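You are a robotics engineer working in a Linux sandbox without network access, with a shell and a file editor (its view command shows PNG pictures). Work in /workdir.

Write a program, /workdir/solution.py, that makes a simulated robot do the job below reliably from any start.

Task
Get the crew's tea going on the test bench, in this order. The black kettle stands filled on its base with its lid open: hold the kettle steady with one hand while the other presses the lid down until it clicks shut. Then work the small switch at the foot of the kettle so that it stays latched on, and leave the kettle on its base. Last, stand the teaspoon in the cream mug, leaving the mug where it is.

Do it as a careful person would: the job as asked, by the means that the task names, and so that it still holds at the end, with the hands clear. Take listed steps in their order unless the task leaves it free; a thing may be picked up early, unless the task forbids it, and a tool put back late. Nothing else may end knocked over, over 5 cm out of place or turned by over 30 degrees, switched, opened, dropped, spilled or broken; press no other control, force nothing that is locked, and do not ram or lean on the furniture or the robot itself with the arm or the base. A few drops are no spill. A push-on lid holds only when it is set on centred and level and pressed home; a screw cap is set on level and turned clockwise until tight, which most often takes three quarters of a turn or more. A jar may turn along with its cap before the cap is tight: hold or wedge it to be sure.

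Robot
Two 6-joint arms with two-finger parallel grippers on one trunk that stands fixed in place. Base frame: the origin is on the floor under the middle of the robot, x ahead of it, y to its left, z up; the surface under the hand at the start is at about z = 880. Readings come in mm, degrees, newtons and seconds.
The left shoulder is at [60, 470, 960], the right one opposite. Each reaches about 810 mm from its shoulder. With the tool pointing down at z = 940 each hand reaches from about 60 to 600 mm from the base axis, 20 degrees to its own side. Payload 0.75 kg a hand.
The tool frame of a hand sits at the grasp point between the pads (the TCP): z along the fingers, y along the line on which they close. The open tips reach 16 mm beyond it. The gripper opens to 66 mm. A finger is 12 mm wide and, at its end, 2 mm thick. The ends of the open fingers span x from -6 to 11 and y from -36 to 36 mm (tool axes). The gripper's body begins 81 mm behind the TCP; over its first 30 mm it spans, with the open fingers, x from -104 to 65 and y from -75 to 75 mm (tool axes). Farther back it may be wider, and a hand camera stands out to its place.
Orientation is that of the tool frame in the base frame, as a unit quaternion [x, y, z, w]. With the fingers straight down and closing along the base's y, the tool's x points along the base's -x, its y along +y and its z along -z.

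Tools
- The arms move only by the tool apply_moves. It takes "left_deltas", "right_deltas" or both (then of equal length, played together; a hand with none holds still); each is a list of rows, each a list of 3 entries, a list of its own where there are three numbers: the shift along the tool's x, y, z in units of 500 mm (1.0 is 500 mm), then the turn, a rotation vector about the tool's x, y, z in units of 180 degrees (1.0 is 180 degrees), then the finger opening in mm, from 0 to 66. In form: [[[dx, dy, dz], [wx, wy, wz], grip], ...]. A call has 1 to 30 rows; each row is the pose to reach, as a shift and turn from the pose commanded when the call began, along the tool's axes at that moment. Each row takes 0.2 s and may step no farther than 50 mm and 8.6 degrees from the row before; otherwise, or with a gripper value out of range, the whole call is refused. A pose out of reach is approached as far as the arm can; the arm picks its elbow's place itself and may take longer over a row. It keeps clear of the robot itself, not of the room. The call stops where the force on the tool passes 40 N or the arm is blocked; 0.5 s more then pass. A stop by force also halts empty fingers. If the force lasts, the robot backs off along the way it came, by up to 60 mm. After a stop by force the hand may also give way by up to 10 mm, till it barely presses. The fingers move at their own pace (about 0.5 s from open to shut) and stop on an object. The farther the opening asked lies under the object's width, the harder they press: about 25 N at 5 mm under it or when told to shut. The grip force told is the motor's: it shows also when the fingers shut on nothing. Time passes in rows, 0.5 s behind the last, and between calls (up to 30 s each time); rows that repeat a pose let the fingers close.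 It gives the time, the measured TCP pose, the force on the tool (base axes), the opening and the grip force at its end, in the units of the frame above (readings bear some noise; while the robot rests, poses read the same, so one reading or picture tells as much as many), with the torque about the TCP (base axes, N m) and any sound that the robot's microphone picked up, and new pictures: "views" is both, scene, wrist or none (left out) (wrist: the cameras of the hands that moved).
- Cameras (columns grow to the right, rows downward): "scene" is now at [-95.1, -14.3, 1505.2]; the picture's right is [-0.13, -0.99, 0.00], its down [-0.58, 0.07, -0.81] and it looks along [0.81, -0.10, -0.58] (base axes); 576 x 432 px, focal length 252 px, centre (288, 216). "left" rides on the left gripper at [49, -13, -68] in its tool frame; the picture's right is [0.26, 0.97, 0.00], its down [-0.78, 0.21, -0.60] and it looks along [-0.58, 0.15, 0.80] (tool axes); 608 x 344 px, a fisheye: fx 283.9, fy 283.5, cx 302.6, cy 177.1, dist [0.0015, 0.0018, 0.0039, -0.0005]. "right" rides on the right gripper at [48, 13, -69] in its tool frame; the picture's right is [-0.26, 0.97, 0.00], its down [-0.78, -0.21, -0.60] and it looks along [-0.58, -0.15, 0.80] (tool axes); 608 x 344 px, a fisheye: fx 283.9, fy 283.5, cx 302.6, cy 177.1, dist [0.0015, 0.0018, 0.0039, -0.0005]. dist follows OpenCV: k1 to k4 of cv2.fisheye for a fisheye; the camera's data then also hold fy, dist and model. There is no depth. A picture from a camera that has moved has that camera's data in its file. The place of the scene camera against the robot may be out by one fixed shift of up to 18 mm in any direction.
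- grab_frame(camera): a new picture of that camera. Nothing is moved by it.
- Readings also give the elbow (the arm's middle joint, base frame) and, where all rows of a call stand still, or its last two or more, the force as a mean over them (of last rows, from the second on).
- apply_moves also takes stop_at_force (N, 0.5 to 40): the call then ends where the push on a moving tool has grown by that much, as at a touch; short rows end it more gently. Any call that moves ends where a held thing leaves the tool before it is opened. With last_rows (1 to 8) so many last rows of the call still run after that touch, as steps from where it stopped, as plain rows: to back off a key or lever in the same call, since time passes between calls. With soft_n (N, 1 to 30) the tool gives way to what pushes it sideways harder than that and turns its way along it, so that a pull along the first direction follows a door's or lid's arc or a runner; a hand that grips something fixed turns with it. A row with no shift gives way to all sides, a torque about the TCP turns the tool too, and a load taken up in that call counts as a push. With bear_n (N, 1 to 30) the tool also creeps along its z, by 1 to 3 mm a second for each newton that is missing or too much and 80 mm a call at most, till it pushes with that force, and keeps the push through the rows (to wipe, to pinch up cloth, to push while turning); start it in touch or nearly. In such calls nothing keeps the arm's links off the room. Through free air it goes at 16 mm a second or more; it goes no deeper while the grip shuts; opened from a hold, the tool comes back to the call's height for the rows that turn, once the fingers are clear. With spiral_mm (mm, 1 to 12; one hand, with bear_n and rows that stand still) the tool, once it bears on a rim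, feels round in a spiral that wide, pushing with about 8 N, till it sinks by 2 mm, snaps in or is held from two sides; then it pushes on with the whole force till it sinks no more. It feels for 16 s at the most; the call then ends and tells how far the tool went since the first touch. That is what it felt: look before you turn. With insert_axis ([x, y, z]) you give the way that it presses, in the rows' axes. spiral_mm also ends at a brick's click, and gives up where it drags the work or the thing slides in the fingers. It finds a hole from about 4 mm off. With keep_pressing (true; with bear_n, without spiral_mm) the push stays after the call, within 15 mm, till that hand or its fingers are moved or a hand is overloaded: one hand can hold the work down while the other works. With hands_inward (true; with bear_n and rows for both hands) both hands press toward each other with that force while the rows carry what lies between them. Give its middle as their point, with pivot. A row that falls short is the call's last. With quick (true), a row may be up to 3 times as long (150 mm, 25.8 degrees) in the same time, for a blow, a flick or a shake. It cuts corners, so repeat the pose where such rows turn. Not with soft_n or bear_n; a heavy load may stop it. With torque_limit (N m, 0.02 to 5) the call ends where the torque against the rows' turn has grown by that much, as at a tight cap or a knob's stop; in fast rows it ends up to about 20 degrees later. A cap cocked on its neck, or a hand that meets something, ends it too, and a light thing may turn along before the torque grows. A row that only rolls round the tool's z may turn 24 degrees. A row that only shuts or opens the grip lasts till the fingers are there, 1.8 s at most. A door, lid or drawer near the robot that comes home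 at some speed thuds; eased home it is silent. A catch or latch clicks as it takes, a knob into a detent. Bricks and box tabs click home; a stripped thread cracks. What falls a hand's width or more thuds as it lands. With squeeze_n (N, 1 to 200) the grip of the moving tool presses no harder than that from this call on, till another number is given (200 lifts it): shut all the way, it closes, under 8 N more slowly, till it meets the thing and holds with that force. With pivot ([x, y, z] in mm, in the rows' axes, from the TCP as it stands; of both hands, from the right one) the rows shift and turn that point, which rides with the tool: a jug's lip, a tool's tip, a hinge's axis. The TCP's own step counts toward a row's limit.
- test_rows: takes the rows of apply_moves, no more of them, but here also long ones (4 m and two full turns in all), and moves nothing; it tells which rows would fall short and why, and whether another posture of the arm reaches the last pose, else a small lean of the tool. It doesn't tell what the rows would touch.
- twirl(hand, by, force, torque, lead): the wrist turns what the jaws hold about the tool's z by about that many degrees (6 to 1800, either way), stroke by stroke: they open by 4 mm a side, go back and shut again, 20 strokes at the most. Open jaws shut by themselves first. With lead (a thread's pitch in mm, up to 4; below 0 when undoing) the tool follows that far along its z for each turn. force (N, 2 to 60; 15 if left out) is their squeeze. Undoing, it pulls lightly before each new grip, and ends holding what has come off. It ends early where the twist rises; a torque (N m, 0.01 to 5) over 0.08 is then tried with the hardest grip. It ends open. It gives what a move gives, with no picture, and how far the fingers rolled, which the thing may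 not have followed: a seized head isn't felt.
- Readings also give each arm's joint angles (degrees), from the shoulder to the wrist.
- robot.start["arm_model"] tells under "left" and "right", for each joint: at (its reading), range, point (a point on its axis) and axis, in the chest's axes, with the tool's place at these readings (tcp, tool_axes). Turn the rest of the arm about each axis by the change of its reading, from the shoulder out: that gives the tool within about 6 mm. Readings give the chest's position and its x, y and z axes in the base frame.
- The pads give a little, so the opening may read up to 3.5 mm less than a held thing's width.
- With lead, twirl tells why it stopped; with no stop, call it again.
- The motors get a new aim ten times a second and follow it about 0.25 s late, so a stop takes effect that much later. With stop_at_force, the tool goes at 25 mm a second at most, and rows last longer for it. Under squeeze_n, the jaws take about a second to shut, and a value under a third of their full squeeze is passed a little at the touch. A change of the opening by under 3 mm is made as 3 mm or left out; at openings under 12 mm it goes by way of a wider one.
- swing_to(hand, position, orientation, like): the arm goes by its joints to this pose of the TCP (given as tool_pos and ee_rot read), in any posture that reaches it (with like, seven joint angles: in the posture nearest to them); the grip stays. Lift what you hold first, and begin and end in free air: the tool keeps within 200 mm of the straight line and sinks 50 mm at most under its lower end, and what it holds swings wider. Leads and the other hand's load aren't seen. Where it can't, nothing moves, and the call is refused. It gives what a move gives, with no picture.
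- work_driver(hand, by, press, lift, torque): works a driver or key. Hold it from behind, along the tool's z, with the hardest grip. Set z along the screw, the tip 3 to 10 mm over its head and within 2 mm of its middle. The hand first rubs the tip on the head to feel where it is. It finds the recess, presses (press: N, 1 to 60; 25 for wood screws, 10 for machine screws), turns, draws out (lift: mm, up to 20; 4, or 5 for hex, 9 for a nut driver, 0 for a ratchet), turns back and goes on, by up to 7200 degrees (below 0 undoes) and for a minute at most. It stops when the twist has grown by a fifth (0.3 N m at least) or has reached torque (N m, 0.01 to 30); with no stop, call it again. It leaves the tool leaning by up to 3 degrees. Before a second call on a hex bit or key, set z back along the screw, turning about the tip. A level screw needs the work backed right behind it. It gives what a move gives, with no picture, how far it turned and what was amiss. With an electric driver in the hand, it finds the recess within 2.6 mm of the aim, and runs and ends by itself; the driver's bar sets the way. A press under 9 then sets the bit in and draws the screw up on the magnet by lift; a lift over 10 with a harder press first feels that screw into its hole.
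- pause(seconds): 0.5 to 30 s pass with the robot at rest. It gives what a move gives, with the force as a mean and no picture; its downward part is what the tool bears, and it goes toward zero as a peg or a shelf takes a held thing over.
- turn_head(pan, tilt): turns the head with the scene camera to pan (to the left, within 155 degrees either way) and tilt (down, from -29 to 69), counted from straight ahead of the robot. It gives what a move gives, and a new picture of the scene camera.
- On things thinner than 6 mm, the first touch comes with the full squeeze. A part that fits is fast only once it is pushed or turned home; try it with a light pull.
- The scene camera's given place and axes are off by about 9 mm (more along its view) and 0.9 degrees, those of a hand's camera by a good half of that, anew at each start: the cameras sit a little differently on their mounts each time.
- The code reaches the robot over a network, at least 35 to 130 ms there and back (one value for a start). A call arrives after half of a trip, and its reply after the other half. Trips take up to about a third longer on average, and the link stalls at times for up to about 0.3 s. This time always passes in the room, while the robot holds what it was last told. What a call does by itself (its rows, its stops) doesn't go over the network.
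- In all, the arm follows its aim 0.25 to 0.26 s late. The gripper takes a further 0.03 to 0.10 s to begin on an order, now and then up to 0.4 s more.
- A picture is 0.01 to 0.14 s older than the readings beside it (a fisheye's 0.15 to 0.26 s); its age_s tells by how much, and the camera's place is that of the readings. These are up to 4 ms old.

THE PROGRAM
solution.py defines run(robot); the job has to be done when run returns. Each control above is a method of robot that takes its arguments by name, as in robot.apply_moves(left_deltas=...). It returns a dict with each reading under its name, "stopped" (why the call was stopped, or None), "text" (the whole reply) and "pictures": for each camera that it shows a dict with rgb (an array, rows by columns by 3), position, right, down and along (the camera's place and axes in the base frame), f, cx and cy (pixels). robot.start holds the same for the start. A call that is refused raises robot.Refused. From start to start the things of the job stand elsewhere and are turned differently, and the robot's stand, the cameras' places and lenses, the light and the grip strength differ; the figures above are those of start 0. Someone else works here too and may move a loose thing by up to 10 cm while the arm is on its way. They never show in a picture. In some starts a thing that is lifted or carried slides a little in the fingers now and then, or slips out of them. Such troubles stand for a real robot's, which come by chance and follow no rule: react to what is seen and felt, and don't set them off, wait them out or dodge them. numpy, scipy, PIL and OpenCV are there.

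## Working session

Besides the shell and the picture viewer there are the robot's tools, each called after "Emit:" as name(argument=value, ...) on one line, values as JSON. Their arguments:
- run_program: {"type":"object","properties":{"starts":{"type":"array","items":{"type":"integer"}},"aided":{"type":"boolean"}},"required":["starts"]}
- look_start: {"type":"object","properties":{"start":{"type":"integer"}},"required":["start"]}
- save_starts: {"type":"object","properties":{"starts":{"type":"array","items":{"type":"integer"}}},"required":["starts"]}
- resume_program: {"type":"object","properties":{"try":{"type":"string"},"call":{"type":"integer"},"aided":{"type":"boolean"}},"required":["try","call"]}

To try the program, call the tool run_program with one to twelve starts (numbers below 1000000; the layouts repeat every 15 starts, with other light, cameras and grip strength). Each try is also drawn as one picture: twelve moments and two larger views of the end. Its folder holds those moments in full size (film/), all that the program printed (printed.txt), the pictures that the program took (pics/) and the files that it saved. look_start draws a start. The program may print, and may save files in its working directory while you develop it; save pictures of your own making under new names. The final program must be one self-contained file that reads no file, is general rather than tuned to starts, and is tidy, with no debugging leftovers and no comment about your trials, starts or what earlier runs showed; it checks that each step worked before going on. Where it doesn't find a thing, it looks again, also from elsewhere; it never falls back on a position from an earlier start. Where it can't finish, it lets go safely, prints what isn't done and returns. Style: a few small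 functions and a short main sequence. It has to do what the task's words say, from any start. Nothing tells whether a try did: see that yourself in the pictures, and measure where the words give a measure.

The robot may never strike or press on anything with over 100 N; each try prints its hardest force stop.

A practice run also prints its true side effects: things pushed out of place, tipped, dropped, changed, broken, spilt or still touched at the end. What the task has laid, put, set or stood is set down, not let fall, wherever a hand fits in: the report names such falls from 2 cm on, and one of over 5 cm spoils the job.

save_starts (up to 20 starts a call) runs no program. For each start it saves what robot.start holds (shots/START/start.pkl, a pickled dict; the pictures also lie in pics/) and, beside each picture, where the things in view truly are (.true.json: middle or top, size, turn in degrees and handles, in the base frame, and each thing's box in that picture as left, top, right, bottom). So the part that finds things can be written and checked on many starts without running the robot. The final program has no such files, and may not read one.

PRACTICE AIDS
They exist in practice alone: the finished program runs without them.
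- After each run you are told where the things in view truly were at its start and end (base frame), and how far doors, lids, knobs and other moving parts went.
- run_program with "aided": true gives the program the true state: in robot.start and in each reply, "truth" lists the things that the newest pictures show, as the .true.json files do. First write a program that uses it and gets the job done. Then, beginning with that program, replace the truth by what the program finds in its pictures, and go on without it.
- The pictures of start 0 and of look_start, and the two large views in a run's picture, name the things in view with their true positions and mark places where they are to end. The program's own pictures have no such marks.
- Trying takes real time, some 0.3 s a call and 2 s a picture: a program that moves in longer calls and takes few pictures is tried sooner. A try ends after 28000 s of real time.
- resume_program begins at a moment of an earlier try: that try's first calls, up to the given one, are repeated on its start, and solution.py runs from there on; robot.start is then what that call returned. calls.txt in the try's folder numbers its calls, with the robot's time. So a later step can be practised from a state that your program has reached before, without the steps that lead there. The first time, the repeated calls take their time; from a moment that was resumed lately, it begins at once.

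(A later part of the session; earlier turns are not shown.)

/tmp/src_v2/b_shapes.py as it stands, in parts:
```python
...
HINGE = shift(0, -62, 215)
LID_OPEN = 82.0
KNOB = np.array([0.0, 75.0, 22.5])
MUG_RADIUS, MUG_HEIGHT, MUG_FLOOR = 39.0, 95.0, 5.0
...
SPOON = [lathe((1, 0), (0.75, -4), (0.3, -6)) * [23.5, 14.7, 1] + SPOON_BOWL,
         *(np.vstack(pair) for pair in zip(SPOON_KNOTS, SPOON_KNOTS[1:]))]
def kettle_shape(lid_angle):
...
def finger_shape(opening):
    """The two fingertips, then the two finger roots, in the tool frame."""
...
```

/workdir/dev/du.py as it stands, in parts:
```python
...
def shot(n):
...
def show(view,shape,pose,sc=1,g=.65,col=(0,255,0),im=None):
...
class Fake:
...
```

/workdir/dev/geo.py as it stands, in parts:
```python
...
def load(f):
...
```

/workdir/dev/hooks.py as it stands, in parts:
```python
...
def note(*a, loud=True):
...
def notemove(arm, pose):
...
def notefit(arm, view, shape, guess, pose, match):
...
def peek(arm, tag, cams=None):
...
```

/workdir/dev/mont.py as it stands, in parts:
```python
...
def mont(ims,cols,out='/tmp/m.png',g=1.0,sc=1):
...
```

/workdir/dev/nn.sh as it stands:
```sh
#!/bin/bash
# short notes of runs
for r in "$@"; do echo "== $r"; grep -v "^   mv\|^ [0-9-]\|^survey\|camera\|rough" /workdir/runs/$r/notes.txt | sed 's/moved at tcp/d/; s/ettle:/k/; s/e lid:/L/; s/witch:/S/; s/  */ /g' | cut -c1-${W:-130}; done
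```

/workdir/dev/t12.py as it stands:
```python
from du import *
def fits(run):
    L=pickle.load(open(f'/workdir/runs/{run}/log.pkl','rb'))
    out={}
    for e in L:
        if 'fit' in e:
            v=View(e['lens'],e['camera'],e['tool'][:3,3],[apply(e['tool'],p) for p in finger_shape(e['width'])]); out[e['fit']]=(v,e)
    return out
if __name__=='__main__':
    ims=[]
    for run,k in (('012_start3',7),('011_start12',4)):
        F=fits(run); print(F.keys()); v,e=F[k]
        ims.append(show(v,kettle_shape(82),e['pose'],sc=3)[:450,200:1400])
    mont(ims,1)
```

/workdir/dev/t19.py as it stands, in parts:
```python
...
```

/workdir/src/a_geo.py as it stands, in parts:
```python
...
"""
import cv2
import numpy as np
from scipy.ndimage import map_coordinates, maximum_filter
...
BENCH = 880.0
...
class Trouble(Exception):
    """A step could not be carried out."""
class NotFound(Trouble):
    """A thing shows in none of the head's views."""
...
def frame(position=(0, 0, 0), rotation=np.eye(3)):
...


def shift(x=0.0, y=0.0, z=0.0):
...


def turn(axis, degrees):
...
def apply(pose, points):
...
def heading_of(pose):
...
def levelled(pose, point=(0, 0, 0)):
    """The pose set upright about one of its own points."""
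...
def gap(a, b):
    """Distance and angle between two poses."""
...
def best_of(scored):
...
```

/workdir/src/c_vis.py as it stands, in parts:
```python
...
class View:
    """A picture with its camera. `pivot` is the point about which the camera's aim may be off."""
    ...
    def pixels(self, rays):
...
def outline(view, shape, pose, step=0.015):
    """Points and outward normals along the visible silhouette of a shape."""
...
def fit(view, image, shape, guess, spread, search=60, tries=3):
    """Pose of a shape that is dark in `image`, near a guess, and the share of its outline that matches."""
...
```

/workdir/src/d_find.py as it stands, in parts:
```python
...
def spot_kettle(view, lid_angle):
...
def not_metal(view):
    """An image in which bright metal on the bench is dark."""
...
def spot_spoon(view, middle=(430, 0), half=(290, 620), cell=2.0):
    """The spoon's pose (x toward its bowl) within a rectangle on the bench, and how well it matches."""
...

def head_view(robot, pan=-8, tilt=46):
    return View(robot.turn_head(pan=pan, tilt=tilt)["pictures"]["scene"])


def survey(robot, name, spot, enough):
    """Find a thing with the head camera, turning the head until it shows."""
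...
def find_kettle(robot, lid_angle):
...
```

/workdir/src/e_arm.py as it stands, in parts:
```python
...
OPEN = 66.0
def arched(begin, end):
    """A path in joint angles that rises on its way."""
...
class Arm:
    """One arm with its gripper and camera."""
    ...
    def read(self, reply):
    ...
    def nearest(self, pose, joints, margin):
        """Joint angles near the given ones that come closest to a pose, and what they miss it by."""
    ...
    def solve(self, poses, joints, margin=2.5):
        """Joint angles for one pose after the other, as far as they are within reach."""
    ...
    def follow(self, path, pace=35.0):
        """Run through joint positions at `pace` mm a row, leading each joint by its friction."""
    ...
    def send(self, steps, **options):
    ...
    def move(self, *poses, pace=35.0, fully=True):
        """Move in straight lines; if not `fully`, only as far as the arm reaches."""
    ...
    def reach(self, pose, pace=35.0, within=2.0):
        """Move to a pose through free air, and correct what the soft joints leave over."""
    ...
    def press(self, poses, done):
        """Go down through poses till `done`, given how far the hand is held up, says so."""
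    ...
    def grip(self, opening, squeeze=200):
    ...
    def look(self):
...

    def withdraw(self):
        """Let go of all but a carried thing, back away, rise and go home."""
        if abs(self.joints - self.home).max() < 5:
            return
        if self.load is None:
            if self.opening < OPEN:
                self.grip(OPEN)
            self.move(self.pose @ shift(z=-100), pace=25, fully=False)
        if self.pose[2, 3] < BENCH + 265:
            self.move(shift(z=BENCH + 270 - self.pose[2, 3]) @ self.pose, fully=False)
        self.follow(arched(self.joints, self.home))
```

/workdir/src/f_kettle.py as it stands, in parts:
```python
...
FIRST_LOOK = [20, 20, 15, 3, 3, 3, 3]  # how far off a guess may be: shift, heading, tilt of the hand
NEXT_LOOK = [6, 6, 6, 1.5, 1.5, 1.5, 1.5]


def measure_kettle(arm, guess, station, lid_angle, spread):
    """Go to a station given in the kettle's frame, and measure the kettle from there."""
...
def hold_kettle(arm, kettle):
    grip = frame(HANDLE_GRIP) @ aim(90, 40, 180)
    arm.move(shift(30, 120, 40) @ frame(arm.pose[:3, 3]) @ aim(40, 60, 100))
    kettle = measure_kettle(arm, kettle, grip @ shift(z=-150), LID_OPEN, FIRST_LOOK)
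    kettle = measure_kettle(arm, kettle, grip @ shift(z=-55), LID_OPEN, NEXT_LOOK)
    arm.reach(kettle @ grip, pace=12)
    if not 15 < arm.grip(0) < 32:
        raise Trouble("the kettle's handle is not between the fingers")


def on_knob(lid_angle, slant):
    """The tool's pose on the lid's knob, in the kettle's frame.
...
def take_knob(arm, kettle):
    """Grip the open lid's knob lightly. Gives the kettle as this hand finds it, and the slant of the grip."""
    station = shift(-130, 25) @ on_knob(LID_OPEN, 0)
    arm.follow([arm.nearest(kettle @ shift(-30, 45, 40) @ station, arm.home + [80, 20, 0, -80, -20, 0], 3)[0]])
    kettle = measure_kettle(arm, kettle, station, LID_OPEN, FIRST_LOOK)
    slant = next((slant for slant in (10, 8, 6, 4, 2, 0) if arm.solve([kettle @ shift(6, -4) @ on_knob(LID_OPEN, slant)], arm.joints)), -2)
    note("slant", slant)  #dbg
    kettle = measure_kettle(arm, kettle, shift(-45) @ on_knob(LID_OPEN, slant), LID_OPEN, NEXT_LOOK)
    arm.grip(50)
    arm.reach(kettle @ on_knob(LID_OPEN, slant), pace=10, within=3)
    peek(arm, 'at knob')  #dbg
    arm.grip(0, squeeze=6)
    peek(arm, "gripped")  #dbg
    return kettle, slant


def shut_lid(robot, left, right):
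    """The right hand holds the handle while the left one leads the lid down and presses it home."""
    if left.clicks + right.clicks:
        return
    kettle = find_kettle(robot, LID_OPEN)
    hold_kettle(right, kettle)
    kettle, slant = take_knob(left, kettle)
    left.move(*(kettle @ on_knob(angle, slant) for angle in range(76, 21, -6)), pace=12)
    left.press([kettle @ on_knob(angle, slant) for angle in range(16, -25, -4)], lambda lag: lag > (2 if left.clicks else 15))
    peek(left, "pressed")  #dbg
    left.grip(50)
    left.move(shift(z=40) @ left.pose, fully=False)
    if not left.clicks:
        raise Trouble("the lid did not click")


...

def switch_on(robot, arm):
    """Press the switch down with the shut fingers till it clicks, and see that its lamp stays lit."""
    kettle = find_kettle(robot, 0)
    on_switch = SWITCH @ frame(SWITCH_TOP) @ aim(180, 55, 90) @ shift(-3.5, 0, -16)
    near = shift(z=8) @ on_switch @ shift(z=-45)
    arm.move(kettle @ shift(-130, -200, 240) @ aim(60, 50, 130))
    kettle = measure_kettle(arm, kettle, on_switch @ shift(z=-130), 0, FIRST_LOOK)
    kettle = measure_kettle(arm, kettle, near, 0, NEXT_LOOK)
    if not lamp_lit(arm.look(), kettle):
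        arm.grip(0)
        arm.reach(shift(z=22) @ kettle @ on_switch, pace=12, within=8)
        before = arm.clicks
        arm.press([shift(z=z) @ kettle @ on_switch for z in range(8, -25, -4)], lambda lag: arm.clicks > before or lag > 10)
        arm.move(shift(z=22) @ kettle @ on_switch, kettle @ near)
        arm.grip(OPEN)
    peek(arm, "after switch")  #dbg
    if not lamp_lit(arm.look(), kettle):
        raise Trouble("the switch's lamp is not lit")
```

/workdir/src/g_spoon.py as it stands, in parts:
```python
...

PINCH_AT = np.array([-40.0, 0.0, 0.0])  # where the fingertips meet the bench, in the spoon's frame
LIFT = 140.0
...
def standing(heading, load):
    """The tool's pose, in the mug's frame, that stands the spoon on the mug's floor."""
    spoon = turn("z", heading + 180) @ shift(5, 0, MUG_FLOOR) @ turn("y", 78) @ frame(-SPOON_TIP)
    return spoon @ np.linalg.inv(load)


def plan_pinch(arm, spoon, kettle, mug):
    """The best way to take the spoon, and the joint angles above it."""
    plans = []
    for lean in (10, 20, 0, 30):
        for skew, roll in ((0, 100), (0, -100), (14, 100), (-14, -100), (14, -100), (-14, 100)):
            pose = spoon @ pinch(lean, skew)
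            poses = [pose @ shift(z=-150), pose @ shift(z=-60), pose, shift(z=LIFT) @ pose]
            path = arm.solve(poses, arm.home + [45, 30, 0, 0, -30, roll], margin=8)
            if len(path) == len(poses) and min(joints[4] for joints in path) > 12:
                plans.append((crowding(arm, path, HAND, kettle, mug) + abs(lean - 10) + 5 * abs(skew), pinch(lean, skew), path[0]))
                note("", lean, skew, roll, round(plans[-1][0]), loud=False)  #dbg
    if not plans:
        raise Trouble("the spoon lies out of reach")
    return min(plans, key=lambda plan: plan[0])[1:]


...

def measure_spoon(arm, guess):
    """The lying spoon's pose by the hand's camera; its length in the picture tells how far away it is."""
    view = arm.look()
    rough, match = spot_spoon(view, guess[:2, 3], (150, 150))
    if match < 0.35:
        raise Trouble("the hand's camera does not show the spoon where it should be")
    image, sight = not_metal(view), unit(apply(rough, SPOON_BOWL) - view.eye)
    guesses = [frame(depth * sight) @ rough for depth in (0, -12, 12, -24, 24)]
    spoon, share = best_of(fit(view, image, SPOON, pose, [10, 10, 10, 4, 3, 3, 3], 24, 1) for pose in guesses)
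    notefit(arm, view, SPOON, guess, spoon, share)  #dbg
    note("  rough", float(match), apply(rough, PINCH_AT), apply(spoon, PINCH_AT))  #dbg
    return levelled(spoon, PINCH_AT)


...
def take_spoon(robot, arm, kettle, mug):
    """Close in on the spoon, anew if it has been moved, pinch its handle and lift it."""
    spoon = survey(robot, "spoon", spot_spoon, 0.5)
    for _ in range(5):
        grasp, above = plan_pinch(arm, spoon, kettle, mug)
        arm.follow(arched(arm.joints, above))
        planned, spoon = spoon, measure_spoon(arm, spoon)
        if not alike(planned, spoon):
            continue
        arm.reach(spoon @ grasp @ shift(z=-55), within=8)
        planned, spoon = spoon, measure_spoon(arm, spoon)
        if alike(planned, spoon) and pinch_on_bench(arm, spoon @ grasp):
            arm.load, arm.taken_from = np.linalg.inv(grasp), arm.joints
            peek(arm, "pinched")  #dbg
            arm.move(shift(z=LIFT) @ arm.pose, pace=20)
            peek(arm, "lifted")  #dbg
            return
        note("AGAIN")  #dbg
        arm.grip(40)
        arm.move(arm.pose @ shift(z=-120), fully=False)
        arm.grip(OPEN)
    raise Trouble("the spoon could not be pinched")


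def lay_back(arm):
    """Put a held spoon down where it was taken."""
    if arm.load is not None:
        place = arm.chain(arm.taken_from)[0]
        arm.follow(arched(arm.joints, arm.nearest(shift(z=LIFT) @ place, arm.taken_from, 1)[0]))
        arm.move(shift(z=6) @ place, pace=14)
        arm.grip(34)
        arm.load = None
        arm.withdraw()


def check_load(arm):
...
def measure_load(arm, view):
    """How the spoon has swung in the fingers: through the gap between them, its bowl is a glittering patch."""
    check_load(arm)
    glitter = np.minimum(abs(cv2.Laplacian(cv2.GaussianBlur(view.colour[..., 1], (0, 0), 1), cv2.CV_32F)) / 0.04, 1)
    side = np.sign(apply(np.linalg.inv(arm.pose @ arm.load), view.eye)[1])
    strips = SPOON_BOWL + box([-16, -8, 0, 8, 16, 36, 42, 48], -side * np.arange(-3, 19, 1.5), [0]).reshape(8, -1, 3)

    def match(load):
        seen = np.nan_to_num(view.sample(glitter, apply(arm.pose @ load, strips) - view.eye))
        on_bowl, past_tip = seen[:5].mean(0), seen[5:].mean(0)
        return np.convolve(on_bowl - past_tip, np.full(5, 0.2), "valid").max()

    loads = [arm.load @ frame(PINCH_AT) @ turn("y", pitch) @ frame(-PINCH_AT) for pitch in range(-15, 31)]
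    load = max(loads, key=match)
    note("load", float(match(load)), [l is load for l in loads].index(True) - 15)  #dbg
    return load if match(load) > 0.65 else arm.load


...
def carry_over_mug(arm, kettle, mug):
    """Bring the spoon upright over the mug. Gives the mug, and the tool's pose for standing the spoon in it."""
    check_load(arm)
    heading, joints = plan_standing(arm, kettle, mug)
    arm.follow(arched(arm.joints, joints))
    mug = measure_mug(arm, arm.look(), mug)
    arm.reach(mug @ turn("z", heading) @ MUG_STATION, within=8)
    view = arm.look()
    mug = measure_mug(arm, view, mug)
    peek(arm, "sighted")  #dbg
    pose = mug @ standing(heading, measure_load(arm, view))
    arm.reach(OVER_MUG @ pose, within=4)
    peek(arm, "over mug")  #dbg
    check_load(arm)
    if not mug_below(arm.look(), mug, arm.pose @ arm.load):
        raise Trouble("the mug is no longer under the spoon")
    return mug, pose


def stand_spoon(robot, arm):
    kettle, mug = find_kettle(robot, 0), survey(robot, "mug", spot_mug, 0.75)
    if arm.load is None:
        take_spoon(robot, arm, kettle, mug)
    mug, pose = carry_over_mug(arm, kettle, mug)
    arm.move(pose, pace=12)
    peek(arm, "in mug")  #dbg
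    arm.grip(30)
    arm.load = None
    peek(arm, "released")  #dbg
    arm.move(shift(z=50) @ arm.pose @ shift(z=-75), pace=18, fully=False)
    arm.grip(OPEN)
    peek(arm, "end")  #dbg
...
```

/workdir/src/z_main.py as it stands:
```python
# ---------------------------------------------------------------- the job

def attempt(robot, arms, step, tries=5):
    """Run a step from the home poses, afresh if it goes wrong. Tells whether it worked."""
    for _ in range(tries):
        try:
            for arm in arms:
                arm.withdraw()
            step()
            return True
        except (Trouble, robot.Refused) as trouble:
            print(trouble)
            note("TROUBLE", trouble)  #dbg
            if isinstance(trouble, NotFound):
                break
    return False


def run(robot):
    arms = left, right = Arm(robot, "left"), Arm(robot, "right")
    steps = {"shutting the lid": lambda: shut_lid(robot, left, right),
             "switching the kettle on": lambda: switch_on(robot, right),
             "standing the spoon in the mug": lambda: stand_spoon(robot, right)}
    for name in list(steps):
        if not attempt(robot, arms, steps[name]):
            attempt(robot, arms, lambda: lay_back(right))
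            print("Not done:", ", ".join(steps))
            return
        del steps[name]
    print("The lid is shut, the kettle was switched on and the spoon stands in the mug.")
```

```bash
cd /workdir; W=110 dev/nn.sh 018_start41 | grep "^fit\|TROUB" | head -24 | sed 's/TROUBLE.*/T/' | grep -v " r \["; grep camera runs/018_start41/notes.txt | head -2; cd runs/018_start41; python3 ../../dev/mont.py 3 1 0.8 fit03.jpg fit04.jpg fit08.jpg
```

```text
fit 3 l [512.9 99.2 912.3] [ 0.1 -4.7 -1.4] d [ 8.6 5.4 19.8] 0.43
fit 6 l [513.4 100.4 913.9] [ 0.1 -4.6 -2.1] d [ 8.6 7.8 21.7] 0.47
fit 9 l [511.4 99.9 914.5] [-0.2 -5.7 -3.9] d [ 0.8 12.9 19.3] 0.42
fit 12 l [511.2 77. 924.8] [-1.8 -6.2 -2. ] d [ 1.4 -7.7 29.6] 0.38
fit 15 l [473.3 117.8 850.4] [-0.1 1. 1.4] d [ 1.5 14.5 -27. ] 0.78
fit 16 l [483.4 111. 856.8] [-1. 0.6 2.3] d [ 9.1 -2.9 7.4] 0.74
left camera [-5.2 -0.1  5.3] 0.99
right camera [-0.9 -0.7 -1.3] 0.99
```

View /tmp/m.png

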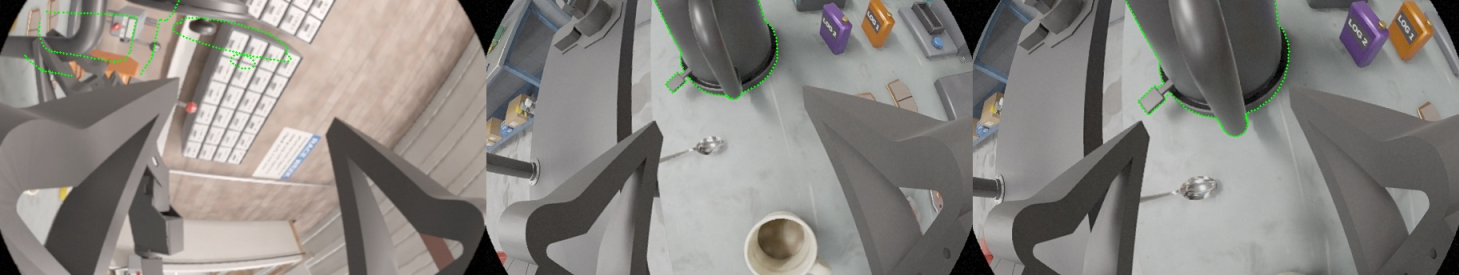

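```bash
cd /workdir/runs; grep -h "survey kettle" 018_start41/notes.txt | head -5; grep -B2 "^fit 3 \|^fit 15 " 018_start41/notes.txt | cut -c1-150; for r in 018_start{30,36,39,40,43,44} 017* 015*; do grep -h "survey kettle\|^fit [34] " $r/notes.txt | head -3 | sed 's/  */ /g; s/moved at tcp/d/; s/survey kettle//; s/fit . l //' | tr '\n' '|'; echo; done; python3 ../dev/mont.py 3 1 0.8 018_start41/fit15.jpg 018_start41/fit16.jpg 018_start30/fit03.jpg
```

```text
survey kettle [479.2  97.5 885.7] 0 0.92
survey kettle [479.8  97.1 885.3] 0 0.94
survey kettle [479.4  96.6 885.9] -1 0.95
survey kettle [478.6  95.7 885.9] -1 0.95
survey kettle [480.   96.8 885.4] -1 0.93
   mv r t 17.40 [ 465.8  -21.2 1025.8] err [ 0.2  0.1 -2.6] 0.20 f [13.2  9.8  0.8] w 66.00 q [ 37.  31.  63.  43.  61. 111.]
   mv l t 26.10 [ 340.7   39.2 1171. ] err [-0.8 -2.5 -0.7] 0.50 f [-3.4 14.9 -2.4] w 66.00 q [  79.   20.   88. -104.   85.   28.]
fit 3 l [512.9  99.2 912.3] [ 0.1 -4.7 -1.4] moved at tcp [ 8.6  5.4 19.8] 0.43
--
   mv r t 188.90 [ 463.6  -22.2 1025.7] err [ 0.7 -0.2 -1.1] 0.20 f [6.2 5.  2. ] w 65.60 q [ 37.  30.  66.  43.  59. 111.]
   mv l t 197.50 [ 339.5   41.3 1171.3] err [-1.3 -3.6 -0.4] 0.40 f [-4.2 15.5 -1.4] w 66.00 q [  79.   19.   90. -105.   83.   29.]
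fit 15 l [473.3 117.8 850.4] [-0.1  1.   1.4] moved at tcp [  1.5  14.5 -27. ] 0.78
 [420.3 101.3 887.1] 0 0.97|[414.9 127.8 866.6] [ 0.1 -0.4 0.4] d [ -7. 24.5 -14.6] 0.82|[431.2 110.4 870.7] [-2.6 -1.9 1. ] d [ 9.7 -4.3 6.1] 0.73|
 [413.3 141.9 884.4] -1 0.92|[431.2 142.9 878.8] [-3.3 -2.1 0.9] d [ 8.4 14.4 -3.5] 0.76|[429.1 141.4 875.5] [-3.2 -1.9 1.3] d [-0.7 -2.2 -3.2] 0.91|
 [379.4 149.3 870. ] 0 0.95|[375.6 154. 868.8] [-2.6 -0.5 2.8] d [ -4. 11.4 -10. ] 0.78|[367.6 150.6 871.5] [-2.6 1.6 3.1] d [ 2.9 -3.4 4.3] 0.85|
 [364.8 107.5 884.4] 1 0.92|[345.8 89.1 853. ] [-2.3 4.4 0.7] d [ 3.9 -5.6 -15.1] 0.78|[353.9 82.1 857.3] [-3.9 3.9 -0.5] d [3.7 2.1 5.9] 0.88|
 [387.1 105.1 887.4] 0 0.94|[382.4 77.9 901.8] [-0.5 -2.5 -2.8] d [-20. -17.7 15.8] 0.88|[377.2 88. 898.9] [ 0.2 -3.3 -1.8] d [-7.7 5.5 -4.8] 0.78|
 [375. 100.5 874. ] -1 0.96|[361.9 92.4 864.4] [-2.3 1.9 0.2] d [-2.6 2.2 -9.4] 0.87|[362.4 90. 866. ] [-2.7 2.2 0.6] d [ 2.5 -0.6 2.3] 0.81|
 [368.2 99.5 887.2] -1 0.96|[371.7 77.7 873.1] [-4.7 0.3 -0.3] d [ 5.1 1.6 -2.7] 0.82|[375.8 76.8 871.8] [-5. -0.6 -0.2] d [-0.1 0.8 -1.7] 0.89|
 [421.9 102. 885.2] 1 0.95|[414.6 92.4 878.9] [-0.7 -0.2 -1.5] d [-10.5 -1.3 -1. ] 0.84|[417.4 92. 878.8] [-1.1 -1. -1.1] d [-0.4 1.2 -0.3] 0.91|
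 [481.2 101. 873.5] 0 0.93|[472.4 89.9 873.1] [-1.7 -0.8 -3.3] d [-15.1 5.1 -7.4] 0.85|[464.2 93.3 876.2] [-1. 0.5 -1.6] d [ 0.6 -2.2 3.5] 0.85|
 [366.8 95.5 886. ] 0 0.94|[372. 105.6 869. ] [-0.9 -0.1 2.8] d [ 7.6 7.9 -10.3] 0.69|[371.4 100.4 870.1] [-1.6 0. 3.4] d [ 0.8 -2.4 2.1] 0.89|
 [395.6 143.1 882.4] 0 0.95|[396.2 153.2 904.1] [ 1.1 -5.2 -0.4] d [-25.3 4.5 9.3] 0.87|[391.6 155.7 898.9] [ 1.5 -5.1 0.3] d [-3.2 -0.1 -5.7] 0.86|
 [431.3 53.8 885.8] 0 0.92|[414.2 45.4 871.1] [-0.3 0.6 -0.8] d [-14.7 -5.6 -7.3] 0.84|[419.5 44.4 872.8] [-0.8 -0.5 -0.3] d [0.4 0.9 1.3] 0.87|
 [368.5 43.2 881.5] 0 0.94|[372. 59.3 868.1] [ 1.5 -1.8 -2. ] d [ -7.9 14.3 -18. ] 0.76|[365.5 58.7 872. ] [ 1.8 0.3 -0.8] d [ 6. -3.5 5.5] 0.79|
```

View /tmp/m.png

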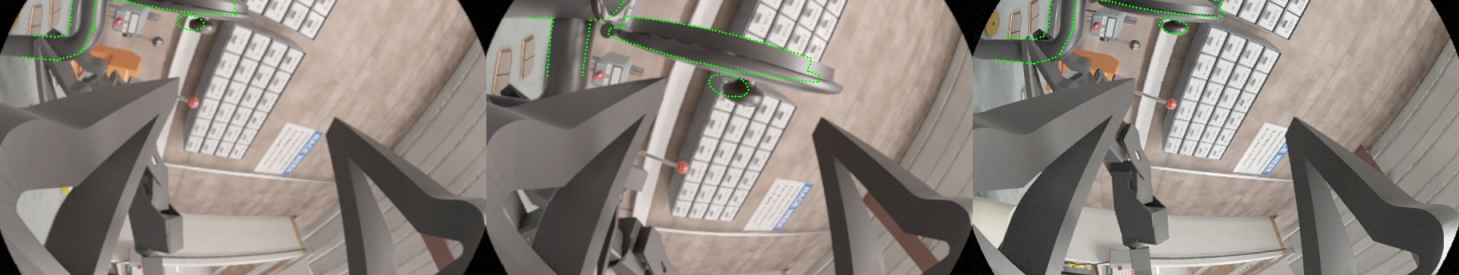

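```bash
cd /workdir/dev; cat > t24.py <<'E'
from t19 import *
A=Arm(Fake(0),'left'); print(A.limits.T)
pic0=shot(0)[0]['pictures']['left']; T0=A.pose
def view_at(tool):
    D=tool@np.linalg.inv(T0); p=dict(pic0); p['position']=apply(D,pic0['position'])
    for k in ('right','down','along'): p[k]=D[:3,:3]@pic0[k]
    return View(p,(0,0,0),tool[:3,3],[apply(tool,q) for q in finger_shape(66)])
K=[(420,100),(470,100),(520,50),(370,100),(420,150),(370,150),(420,50),(370,50)]
def vis(st):
    v=view_at(st); pts=outline(v,kettle_shape(LID_OPEN),frame())[0]; u,w=v.pixels(pts-v.eye)
    ok=(u>20)&(u<588)&(w>20)&(w<324)
    lid=v.pixels(apply(HINGE@turn('x',LID_OPEN),[KNOB,[0,120,0],[0,0,0]])-v.eye)
    return int(ok.sum()),len(pts),np.round(lid).astype(int).T.tolist()
if __name__=='__main__':
  for name,st in [(f'{dx} {dy} {dz} sw{sw} dip{dip}',shift(dx,dy,dz)@frame(on_knob(LID_OPEN,0)[:3,3])@turn('z',sw)@turn('y',dip)@frame(rotation=on_knob(LID_OPEN,0)[:3,:3])) for dx,dy,dz,sw,dip in ((-130,25,0,0,0),(-130,90,0,0,0),(-130,140,0,0,0),(-130,140,0,-15,0),(-140,110,0,0,15),(-140,110,20,0,25),(-140,110,-30,0,10),(-110,70,0,0,10))]:
    o=[]
    for k in K:
        kt=shift(*k,BENCH); j0=A.nearest(kt@shift(-30,45,40)@st,A.home+[80,20,0,-80,-20,0],3)[0]
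        path=A.solve([kt@st],j0); o.append(int(min((path[0]-A.limits[:,0]).min(),(A.limits[:,1]-path[0]).min())) if path else -1)
    print(name,vis(st),o,path and path[0].round())
E
python3 t24.py
```

```text
[[-175. -104.    2. -175. -105. -175.]
 [ 175.   70.  178.  175.  126.  175.]]
-130 25 0 sw0 dip0 (168, 375, [[256, 78], [322, 61], [158, 38]]) [33, 40, 39, 27, 33, 26, 34, 28] [  93.   27.   76. -101.   97.   20.]
-130 90 0 sw0 dip0 (78, 230, [[232, 149], [289, 132], [144, 118]]) [33, 40, 46, 26, 33, 25, 33, 27] [  93.   15.   95. -100.   99.   27.]
-130 140 0 sw0 dip0 (63, 161, [[219, 193], [270, 178], [139, 167]]) [33, 41, 46, 25, 34, 24, 33, 26] [ 94.   6. 107. -99. 100.  31.]
-130 140 0 sw-15 dip0 (80, 216, [[229, 141], [281, 130], [150, 114]]) [47, 51, 56, 38, 41, 38, 47, 39] [  93.   -2.  119. -105.   86.   36.]
-140 110 0 sw0 dip15 (91, 208, [[266, 173], [320, 164], [191, 134]]) [37, 45, 50, 29, 37, 28, 36, 29] [ 95.   9.  94. -85.  96.  21.]
-140 110 20 sw0 dip25 (118, 218, [[273, 174], [326, 170], [204, 129]]) [38, 46, 50, 30, 38, 29, 37, 30] [ 95.   7.  85. -77.  96.  11.]
-140 110 -30 sw0 dip10 (97, 210, [[284, 178], [337, 167], [207, 142]]) [35, 43, 48, 28, 35, 27, 35, 28] [ 95.  11. 100. -89.  97.  29.]
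-110 70 0 sw0 dip10 (123, 287, [[265, 150], [330, 136], [171, 105]]) [39, 46, 48, 32, 40, 32, 39, 32] [ 91.  17.  86. -91.  93.  20.]
```

```bash
cd /workdir/dev; cat > t25.py <<'E'
from t24 import *
ims=[]
for dx,dy,dz,sw,dip in ((-130,25,0,0,0),(-130,50,0,0,0),(-140,40,0,0,25),(-150,30,10,0,35),(-160,20,-20,10,25),(-170,10,20,15,35)):
    st=shift(dx,dy,dz)@frame(on_knob(LID_OPEN,0)[:3,3])@turn('z',sw)@turn('y',dip)@frame(rotation=on_knob(LID_OPEN,0)[:3,:3])
    v=view_at(st); im=show(v,kettle_shape(LID_OPEN),frame()); o=[]
    for k in K:
        kt=shift(*k,BENCH); j0=A.nearest(kt@shift(-30,45,40)@st,A.home+[80,20,0,-80,-20,0],3)[0]
        path=A.solve([kt@st],j0); o.append(int(min((path[0]-A.limits[:,0]).min(),(A.limits[:,1]-path[0]).min())) if path else -1)
    print(dx,dy,dz,sw,dip,vis(st)[:2],o,path[0].round(),apply(shift(370,50,880)@st,[0,0,-200]))
    ims.append(im)
mont(ims,3,sc=.6)
E
python3 t25.py
```

```text
[[-175. -104.    2. -175. -105. -175.]
 [ 175.   70.  178.  175.  126.  175.]]
-130 25 0 0 0 (168, 375) [33, 40, 39, 27, 33, 26, 34, 28] [  93.   27.   76. -101.   97.   20.] [  36.5  -11.3 1130.5]
-130 50 0 0 0 (133, 323) [33, 40, 44, 27, 33, 26, 34, 28] [  93.   22.   84. -100.   98.   23.] [  36.5   13.7 1130.5]
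-140 40 0 0 25 (203, 325) [37, 44, 44, 31, 38, 31, 36, 30] [ 94.  22.  68. -77.  96.   9.] [  27.5    3.7 1217. ]
-150 30 10 0 35 (223, 333) [34, 40, 40, 28, 36, 29, 32, 26] [ 94.  25.  54. -68.  99.  -0.] [  28.3   -6.3 1260.1]
-160 20 -20 10 25 (217, 320) [25, 31, 31, 19, 26, 20, 23, 18] [ 95.  36.  49. -78. 108.   6.] [  11.4  -50.  1197. ]Traceback (most recent call last):
  File "/workdir/dev/t25.py", line 9, in <module>
    print(dx,dy,dz,sw,dip,vis(st)[:2],o,path[0].round(),apply(shift(370,50,880)@st,[0,0,-200]))
                                        ~~~~^^^
IndexError: list index out of range
```

View /tmp/m.png

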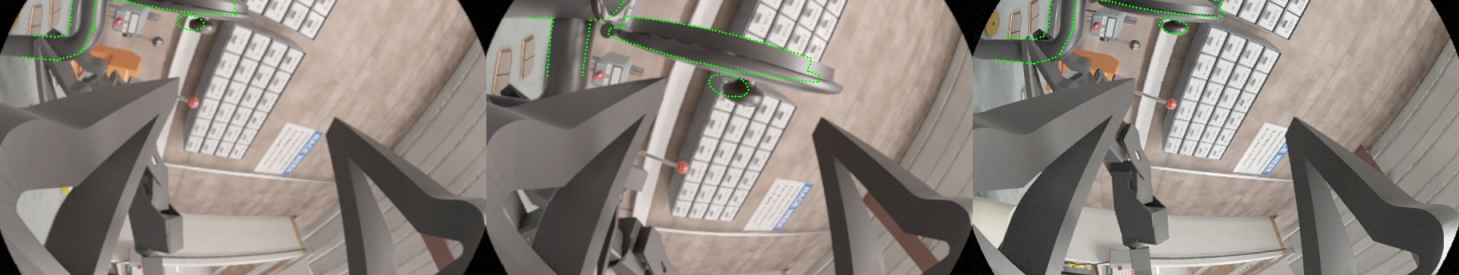

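```bash
cd /workdir/dev; sed -i 's/((-130,25,0,0,0),.*):$/((-130,25,0,0,0),(-130,50,0,0,0),(-130,45,0,0,25),(-130,50,-10,0,40),(-130,70,-20,10,30),(-130,30,20,-10,40)):/; s/path\[0\].round(),//' t25.py; python3 t25.py | tail -6
```

```text
-130 25 0 0 0 (168, 375) [33, 40, 39, 27, 33, 26, 34, 28] [  36.5  -11.3 1130.5]
-130 50 0 0 0 (133, 323) [33, 40, 44, 27, 33, 26, 34, 28] [  36.5   13.7 1130.5]
-130 45 0 0 25 (202, 330) [39, 45, 45, 32, 40, 32, 37, 31] [  37.5    8.7 1217. ]
-130 50 -10 0 40 (225, 322) [39, 44, 44, 33, 41, 34, 36, 30] [  55.8   13.7 1255.9]
-130 70 -20 10 30 (190, 286) [31, 37, 39, 24, 32, 25, 29, 23] [  46.1    0.8 1213.8]
-130 30 20 -10 40 (186, 342) [45, 51, 45, 39, 47, 40, 42, 37] [  57.5   24.4 1285.9]
```

View /tmp/m.png

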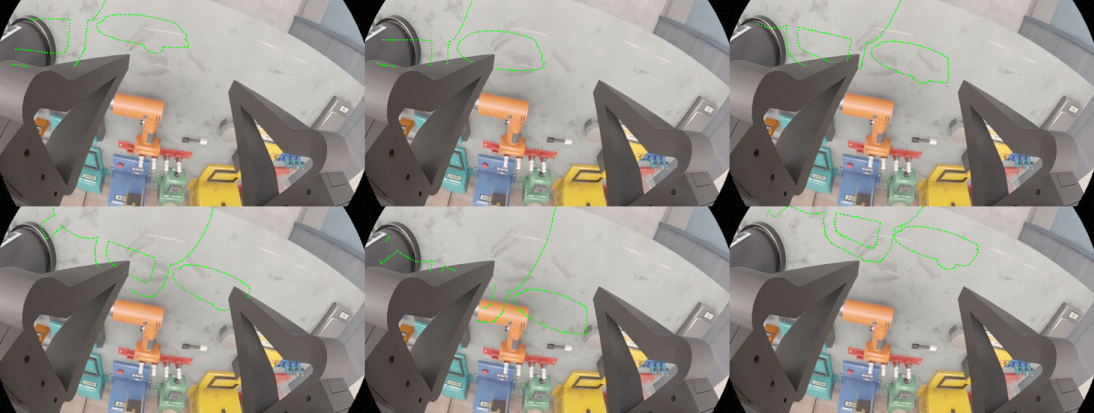

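```bash
cd /workdir/dev; cat > t26.py <<'E'
from t19 import *
import glob,os
def touches():
    for run in sorted(glob.glob('/workdir/runs/01[45789]*')+glob.glob('/workdir/runs/02*')):
        L=pickle.load(open(run+'/log.pkl','rb')); F=[]
        for i,e in enumerate(L):
            if 'fit' in e: F.append(e)
            if e.get('peek')=='touched':
                r=[x for x in L[i+1:i+4] if 'clock' in x][0]
                yield os.path.basename(run),e,F[-1],F[-2],r['right_grip_width']
if __name__=='__main__':
  ims=[]
  for run,e,f,f0,w in touches():
    tip=apply(e['tool'],[8.5,0,16]); v=View(e['lens'],e['camera'],tip,[apply(e['tool'],p) for p in finger_shape(e['width'])])
    g=levelled(f['pose'],PINCH_AT); est=apply(g,PINCH_AT); g=frame(tip-est)@g
    s,sh=fit(v,not_metal(v),SPOON,g,[8,8,.5,4,2,2,2],30,3)
    t={x['name']:x for x in e['truth']}['teaspoon']
    print(run[4:],'z touch',round(tip[2]),'near',round(est[2]),'far',round(apply(f0['pose'],PINCH_AT)[2]),'at',apply(np.linalg.inv(s),tip),np.degrees(Rot.from_matrix(g[:3,:3].T@s[:3,:3]).as_rotvec()),round(sh,2),'w',w)
    ims.append(show(v,SPOON,s)[:,220:420])
  mont(ims[:24],8,sc=.85)
E
python3 t26.py
```

```text
start3 z touch 881 near 886 far 889 at [-38.    3.5  -0.1] [-0.4 -2.5  1. ] 0.84 w 6.8
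start16 z touch 879 near 880 far 893 at [-42.2   1.4  -0.4] [ 1.2 -0.3 -0.6] 0.83 w 7.2
start17 z touch 880 near 884 far 883 at [-43.6   3.4  -0.1] [-0.8  0.4 -0. ] 0.79 w 7.6
start19 z touch 880 near 884 far 895 at [-39.    6.    0.1] [-0.  -2.   1.5] 0.8 w 6.8
start22 z touch 894 near 888 far 895 at [-38.5  -4.    0.4] [-2.   0.2  0.6] 0.69 w 0.0
start22 z touch 883 near 896 far 894 at [-47.2  -2.8  -0.1] [-0.2  0.8 -0.3] 0.73 w 7.6
start23 z touch 883 near 882 far 905 at [-41.6  -2.3  -0.2] [-2.7 -0.3 -0.4] 0.85 w 7.4
start27 z touch 879 near 881 far 889 at [-44.8   0.7  -0.1] [-1.5  1.   0.1] 0.84 w 7.6
start35 z touch 882 near 887 far 887 at [-40.1  -0.6  -0.2] [-0.2 -3.6  0.2] 0.81 w 7.2
start30 z touch 877 near 877 far 880 at [-45.5  -1.2  -0.1] [-0.2 -4.4  3. ] 0.52 w 7.4
start36 z touch 880 near 878 far 881 at [-37.4   5.4  -0. ] [ 1.4  1.  -0.3] 0.9 w 28.1
start36 z touch 880 near 884 far 889 at [-36.1   5.8   0. ] [ 1.7  0.9 -1.8] 0.86 w 29.6
start36 z touch 879 near 875 far 888 at [-34.4   6.6  -0. ] [ 0.5  0.8 -0. ] 0.87 w 30.4
start36 z touch 880 near 883 far 888 at [-36.9   6.2   0. ] [ 0.4  0.9 -2.3] 0.88 w 30.4
start36 z touch 879 near 883 far 890 at [-36.4   7.7  -0.1] [ 0.1  0.7 -2.1] 0.85 w 20.8
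start36 z touch 881 near 888 far 895 at [-36.7   7.4  -0.1] [-1.6  1.3 -1.4] 0.89 w 7.0
start39 z touch 883 near 883 far 893 at [-40.6  -2.3  -0.4] [ 0.5 -2.8  1.5] 0.79 w 7.2
start40 z touch 883 near 895 far 894 at [-45.2   2.3  -0. ] [-0.4 -2.9  0.5] 0.64 w 1.5
start40 z touch 884 near 889 far 891 at [-39.3   0.6  -0.1] [-0.4  0.   0.5] 0.68 w 7.2
start40 z touch 884 near 894 far 901 at [-42.5   1.9  -0.2] [-0.6 -3.7  0.8] 0.72 w 7.2
start41 z touch 881 near 887 far 889 at [-39.4  -0.7  -0.1] [-0.8  0.   0.2] 0.68 w 7.1
start43 z touch 881 near 885 far 902 at [-43.   -0.3  -0. ] [-1.4 -0.7  0.3] 0.88 w 7.2
start44 z touch 880 near 874 far 897 at [-42.2  -3.   -0.1] [ 0.1  0.5 -0. ] 0.63 w 7.4
```

View /tmp/m.png

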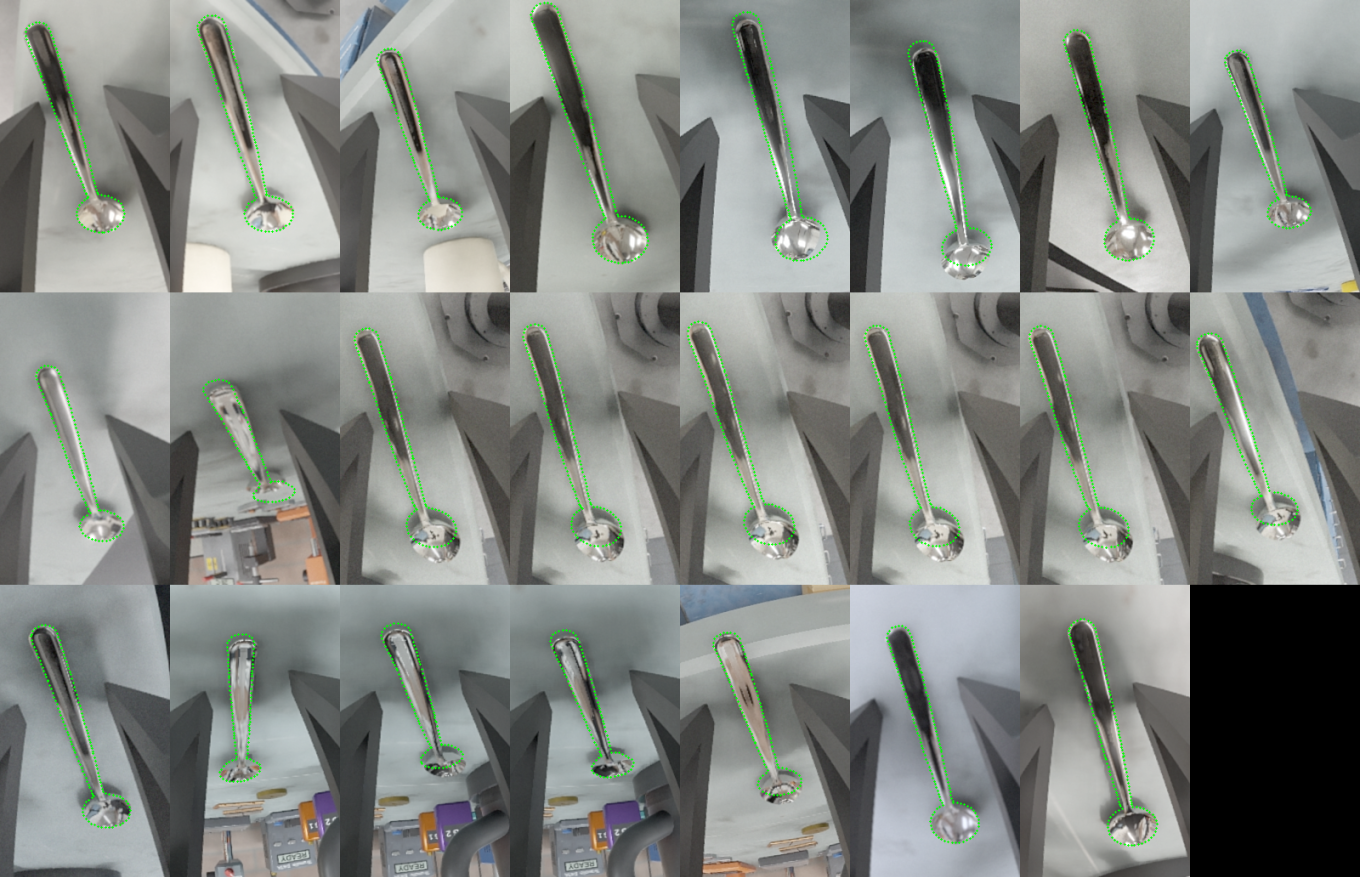

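```bash
cd /workdir; cp -r src /tmp/src_v3; python3 - <<'E'
p='src/g_spoon.py'; s=open(p).read()
s=s.replace('PINCH_AT = np.array([-40.0, 0.0, 0.0])','PINCH_AT = np.array([-32.0, 0.0, 0.0])')
s=s.replace('abs(lean - 10) + 5 * abs(skew)','abs(lean - 14) + 5 * abs(skew)')
a=s.index('def measure_spoon'); b=s.index('def lay_back')
s=s[:a]+'''def measure_spoon(arm, view, guess, search):
    spoon, match = fit(view, not_metal(view), SPOON, guess, [10, 10, 1.5, 4, 2, 2, 2], search)
    notefit(arm, view, SPOON, guess, spoon, match)  #dbg
    if match < 0.42:
        raise Trouble("the hand's camera does not show the spoon where it should be")
    spoon = levelled(spoon, PINCH_AT)
    return shift(z=BENCH - spoon[2, 3]) @ spoon


def search_spoon(arm, guess):
    """The spoon's pose by the hand's camera, even if it has been moved."""
    view = arm.look()
    rough, match = spot_spoon(view, guess[:2, 3], (160, 160))
    note("  rough", float(match), apply(rough, PINCH_AT))  #dbg
    if match < 0.35:
        raise Trouble("the hand's camera does not show the spoon")
    return measure_spoon(arm, view, rough, 12)


def pinch_spoon(arm, spoon, grasp):
    """Close in on the handle, lower the fingertips till they feel the bench, shut them and lift."""
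    arm.reach(spoon @ grasp @ shift(z=-55), within=8)
    spoon = measure_spoon(arm, arm.look(), spoon, 36)
    arm.opening = 38
    arm.reach(shift(z=13) @ spoon @ grasp, pace=18, within=6)
    peek(arm, "low")  #dbg
    pose = measure_spoon(arm, arm.look(), spoon, 24) @ grasp
    arm.opening = 24
    arm.move(shift(z=6) @ pose, pace=5)
    pressed = arm.press([shift(z=z) @ pose for z in range(2, -24, -4)], lambda lag: lag > 3)
    if pressed is None:
        raise Trouble("the bench was not felt")
    arm.send([np.linalg.inv(pressed) @ arm.pose] * 2)
    notemove(arm, pose)  #dbg
    peek(arm, "touched")  #dbg
    if not 3 < arm.grip(0) < 12:
        note("width", arm.width)  #dbg
        raise Trouble("the spoon is not between the fingers")
    arm.load, arm.taken_from = np.linalg.inv(grasp), arm.joints
    peek(arm, "pinched")  #dbg
    arm.move(shift(z=LIFT) @ arm.pose, pace=20)
    peek(arm, "lifted")  #dbg
    check_load(arm)


def take_spoon(arm, spoon, kettle, mug):
    """Pick the spoon up, anew if it is moved, missed or lost."""
    arm.back_off()
    for _ in range(5):
        grasp, above = plan_pinch(arm, spoon, kettle, mug)
        arm.opening = OPEN
        arm.follow(arched(arm.joints, above))
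        planned, spoon = spoon, search_spoon(arm, spoon)
        distance, angle = gap(planned, spoon)
        if distance > 45 or angle > 15:
            note("AGAIN moved", distance, angle)  #dbg
            continue
        try:
            return pinch_spoon(arm, spoon, grasp)
        except Trouble as trouble:
            if arm.load is not None:
                raise
            print(trouble)
            note("AGAIN", trouble)  #dbg
            arm.grip(38)
            arm.move(spoon @ grasp @ shift(z=-120), fully=False)
    raise Trouble("the spoon could not be picked up")


'''+s[b:]
s=s.replace('''    load = max(loads, key=match)
    note("load", float(match(load)), [l is load for l in loads].index(True) - 15)  #dbg
    return load if match(load) > 0.65 else arm.load
''','''    load, score = best_of((load, match(load) - gap(load, arm.load)[1] / 100) for load in loads)
    note("load", float(score), [l is load for l in loads].index(True) - 15)  #dbg
    return load if score > 0.6 else arm.load
''')
s=s.replace('''def stand_spoon(robot, arm):
    kettle, mug = find_kettle(robot, 0), survey(robot, "mug", spot_mug, 0.75)
    if arm.load is None:
        take_spoon(robot, arm, kettle, mug)
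''','''def stand_spoon(head, arm):
    kettle, mug = head.find("kettle"), head.find("mug")
    if arm.load is None:
        take_spoon(arm, head.find("spoon"), kettle, mug)
''')
s=s.replace('''    """Bring the spoon upright over the mug. Gives the mug, and the tool's pose for standing the spoon in it."""
    check_load(arm)
''','''    """Bring the spoon upright over the mug. Gives the mug, and the tool's pose for standing the spoon in it."""
''')
s=s.replace('shift(5, 0, MUG_FLOOR)','shift(5, 0, MUG_FLOOR + 2)')
open(p,'w').write(s)

p='src/d_find.py'; s=open(p).read()
a=s.index('def head_view')
s=s[:a]+'''class Head:
    """Finds things with the head camera, and keeps their places till it is told to forget them."""

    WAYS = [(-8, 46), (-30, 52), (20, 52), (-8, 64), (-45, 40), (40, 40)]
    SPOTTERS = {"open kettle": (lambda view: spot_kettle(view, LID_OPEN), 0.7),
                "kettle": (lambda view: spot_kettle(view, 0), 0.7),
                "mug": (spot_mug, 0.75),
                "spoon": (spot_spoon, 0.5)}

    def __init__(self, robot, arms):
        self.robot, self.arms, self.places = robot, arms, {}

    def find(self, name):
        if name not in self.places:
            self.places[name] = self.search(name)
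        return self.places[name]

    def search(self, name):
        """Take the arms out of sight and turn the head until the thing shows."""
        for arm in self.arms:
            arm.go_home()
        spot, enough = self.SPOTTERS[name]
        for pan, tilt in self.WAYS:
            pose, match = spot(View(self.robot.turn_head(pan=pan, tilt=tilt)["pictures"]["scene"]))
            note("survey", name, pose[:3, 3], round(heading_of(pose)), round(float(match), 2))  #dbg
            if match >= enough:
                return shift(*pose[:2, 3], BENCH) @ turn("z", heading_of(pose))
        raise NotFound(f"the {name} was not found")

    def forget(self):
        self.places.clear()


'''
open(p,'w').write(s)

p='src/e_arm.py'; s=open(p).read()
a=s.index('    def withdraw')
s=s[:a]+'''    def at_home(self):
        return abs(self.joints - self.home).max() < 5

    def back_off(self):
        """Let go of all but a carried thing, back away and rise above the kettle."""
        if self.at_home():
            return
        if self.load is None:
            if self.opening < OPEN:
                self.grip(OPEN)
            self.move(self.pose @ shift(z=-100), pace=25, fully=False)
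        if self.pose[2, 3] < BENCH + 265:
            self.move(shift(z=BENCH + 270 - self.pose[2, 3]) @ self.pose, fully=False)

    def go_home(self):
        if not self.at_home():
            self.back_off()
            self.follow(arched(self.joints, self.home))


'''
open(p,'w').write(s)

p='src/f_kettle.py'; s=open(p).read()
s=s.replace('''NEXT_LOOK = [6, 6, 6, 1.5, 1.5, 1.5, 1.5]
''','''NEXT_LOOK = [10, 10, 10, 2, 2, 2, 2]
LAST_LOOK = [6, 6, 6, 1.5, 1.5, 1.5, 1.5]
''')
s=s.replace('NEXT_LOOK)','LAST_LOOK)')
s=s.replace('''    station = shift(-130, 25) @ on_knob(LID_OPEN, 0)
    arm.follow([arm.nearest(kettle @ shift(-30, 45, 40) @ station, arm.home + [80, 20, 0, -80, -20, 0], 3)[0]])
''','''    station = shift(-130, 45, -5) @ on_knob(LID_OPEN, 0) @ turn("x", 35)
    arm.follow([arm.nearest(kettle @ shift(-20, 45, 40) @ station, arm.home + [80, 20, 0, -80, -20, 0], 3)[0]])
''')
s=s.replace('''    kettle = measure_kettle(arm, kettle, shift(-45) @ on_knob(LID_OPEN, slant), LID_OPEN, LAST_LOOK)
''','''    kettle = measure_kettle(arm, kettle, shift(-90, 15) @ on_knob(LID_OPEN, slant), LID_OPEN, NEXT_LOOK)
    kettle = measure_kettle(arm, kettle, shift(-45) @ on_knob(LID_OPEN, slant), LID_OPEN, LAST_LOOK)
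''')
s=s.replace('def shut_lid(robot, left, right)','def shut_lid(head, left, right)').replace('find_kettle(robot, LID_OPEN)','head.find("open kettle")')
s=s.replace('def switch_on(robot, arm)','def switch_on(head, arm)').replace('find_kettle(robot, 0)','head.find("kettle")')
open(p,'w').write(s)

open('src/z_main.py','w').write('''# ---------------------------------------------------------------- the job

def attempt(head, step, tries=5):
    """Run a step, and afresh with new pictures if it goes wrong. Tells whether it worked."""
    for _ in range(tries):
        try:
            step()
            return True
        except (Trouble, Refused) as trouble:
            print(trouble)
            note("TROUBLE", trouble)  #dbg
            head.forget()
            if isinstance(trouble, NotFound):
                break
    return False


def give_up(left, right):
    left.go_home()
    right.go_home()
    lay_back(right)
    right.go_home()


def run(robot):
    left, right = Arm(robot, "left"), Arm(robot, "right")
    head = Head(robot, (left, right))
    steps = {"shutting the lid": lambda: shut_lid(head, left, right),
             "switching the kettle on": lambda: switch_on(head, right),
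             "standing the spoon in the mug": lambda: stand_spoon(head, right)}
    for name in list(steps):
        if not attempt(head, steps[name]):
            attempt(head, lambda: give_up(left, right))
            print("Not done:", ", ".join(steps))
            return
        del steps[name]
    print("The lid is shut, the kettle was switched on and the spoon stands in the mug.")


'''.replace('(Trouble, Refused)','(Trouble, head.robot.Refused)').replace(', tries=5','').replace('range(tries)','range(5)'))
p='src/g_spoon.py'; s=open(p).read()
s=s.replace("        arm.load = None\n        arm.withdraw()\n","        arm.load = None\n")
open(p,'w').write(s)
p='src/f_kettle.py'; s=open(p).read()
s=s.replace('''    kettle = head.find("kettle")
''','''    kettle = head.find("kettle")
    with suppress(NotFound):  # the kettle will soon boil, so what comes next is looked for now
        head.find("mug")
        head.find("spoon")
''')
open(p,'w').write(s)
p='src/a_geo.py'; s=open(p).read()
s=s.replace('import cv2\n','from contextlib import suppress\n\nimport cv2\n')
open(p,'w').write(s)
E
cd dev; cat > t27.py <<'E'
from t24 import *
a=on_knob(LID_OPEN,0); print(a[:3,2],(a@turn('x',35))[:3,2],(a@turn('x',-35))[:3,2])
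E
python3 t27.py | tail -1
```

```text
[1.  0.  0.2] [ 0.9 -0.1 -0.4] [0.7 0.1 0.7]
```

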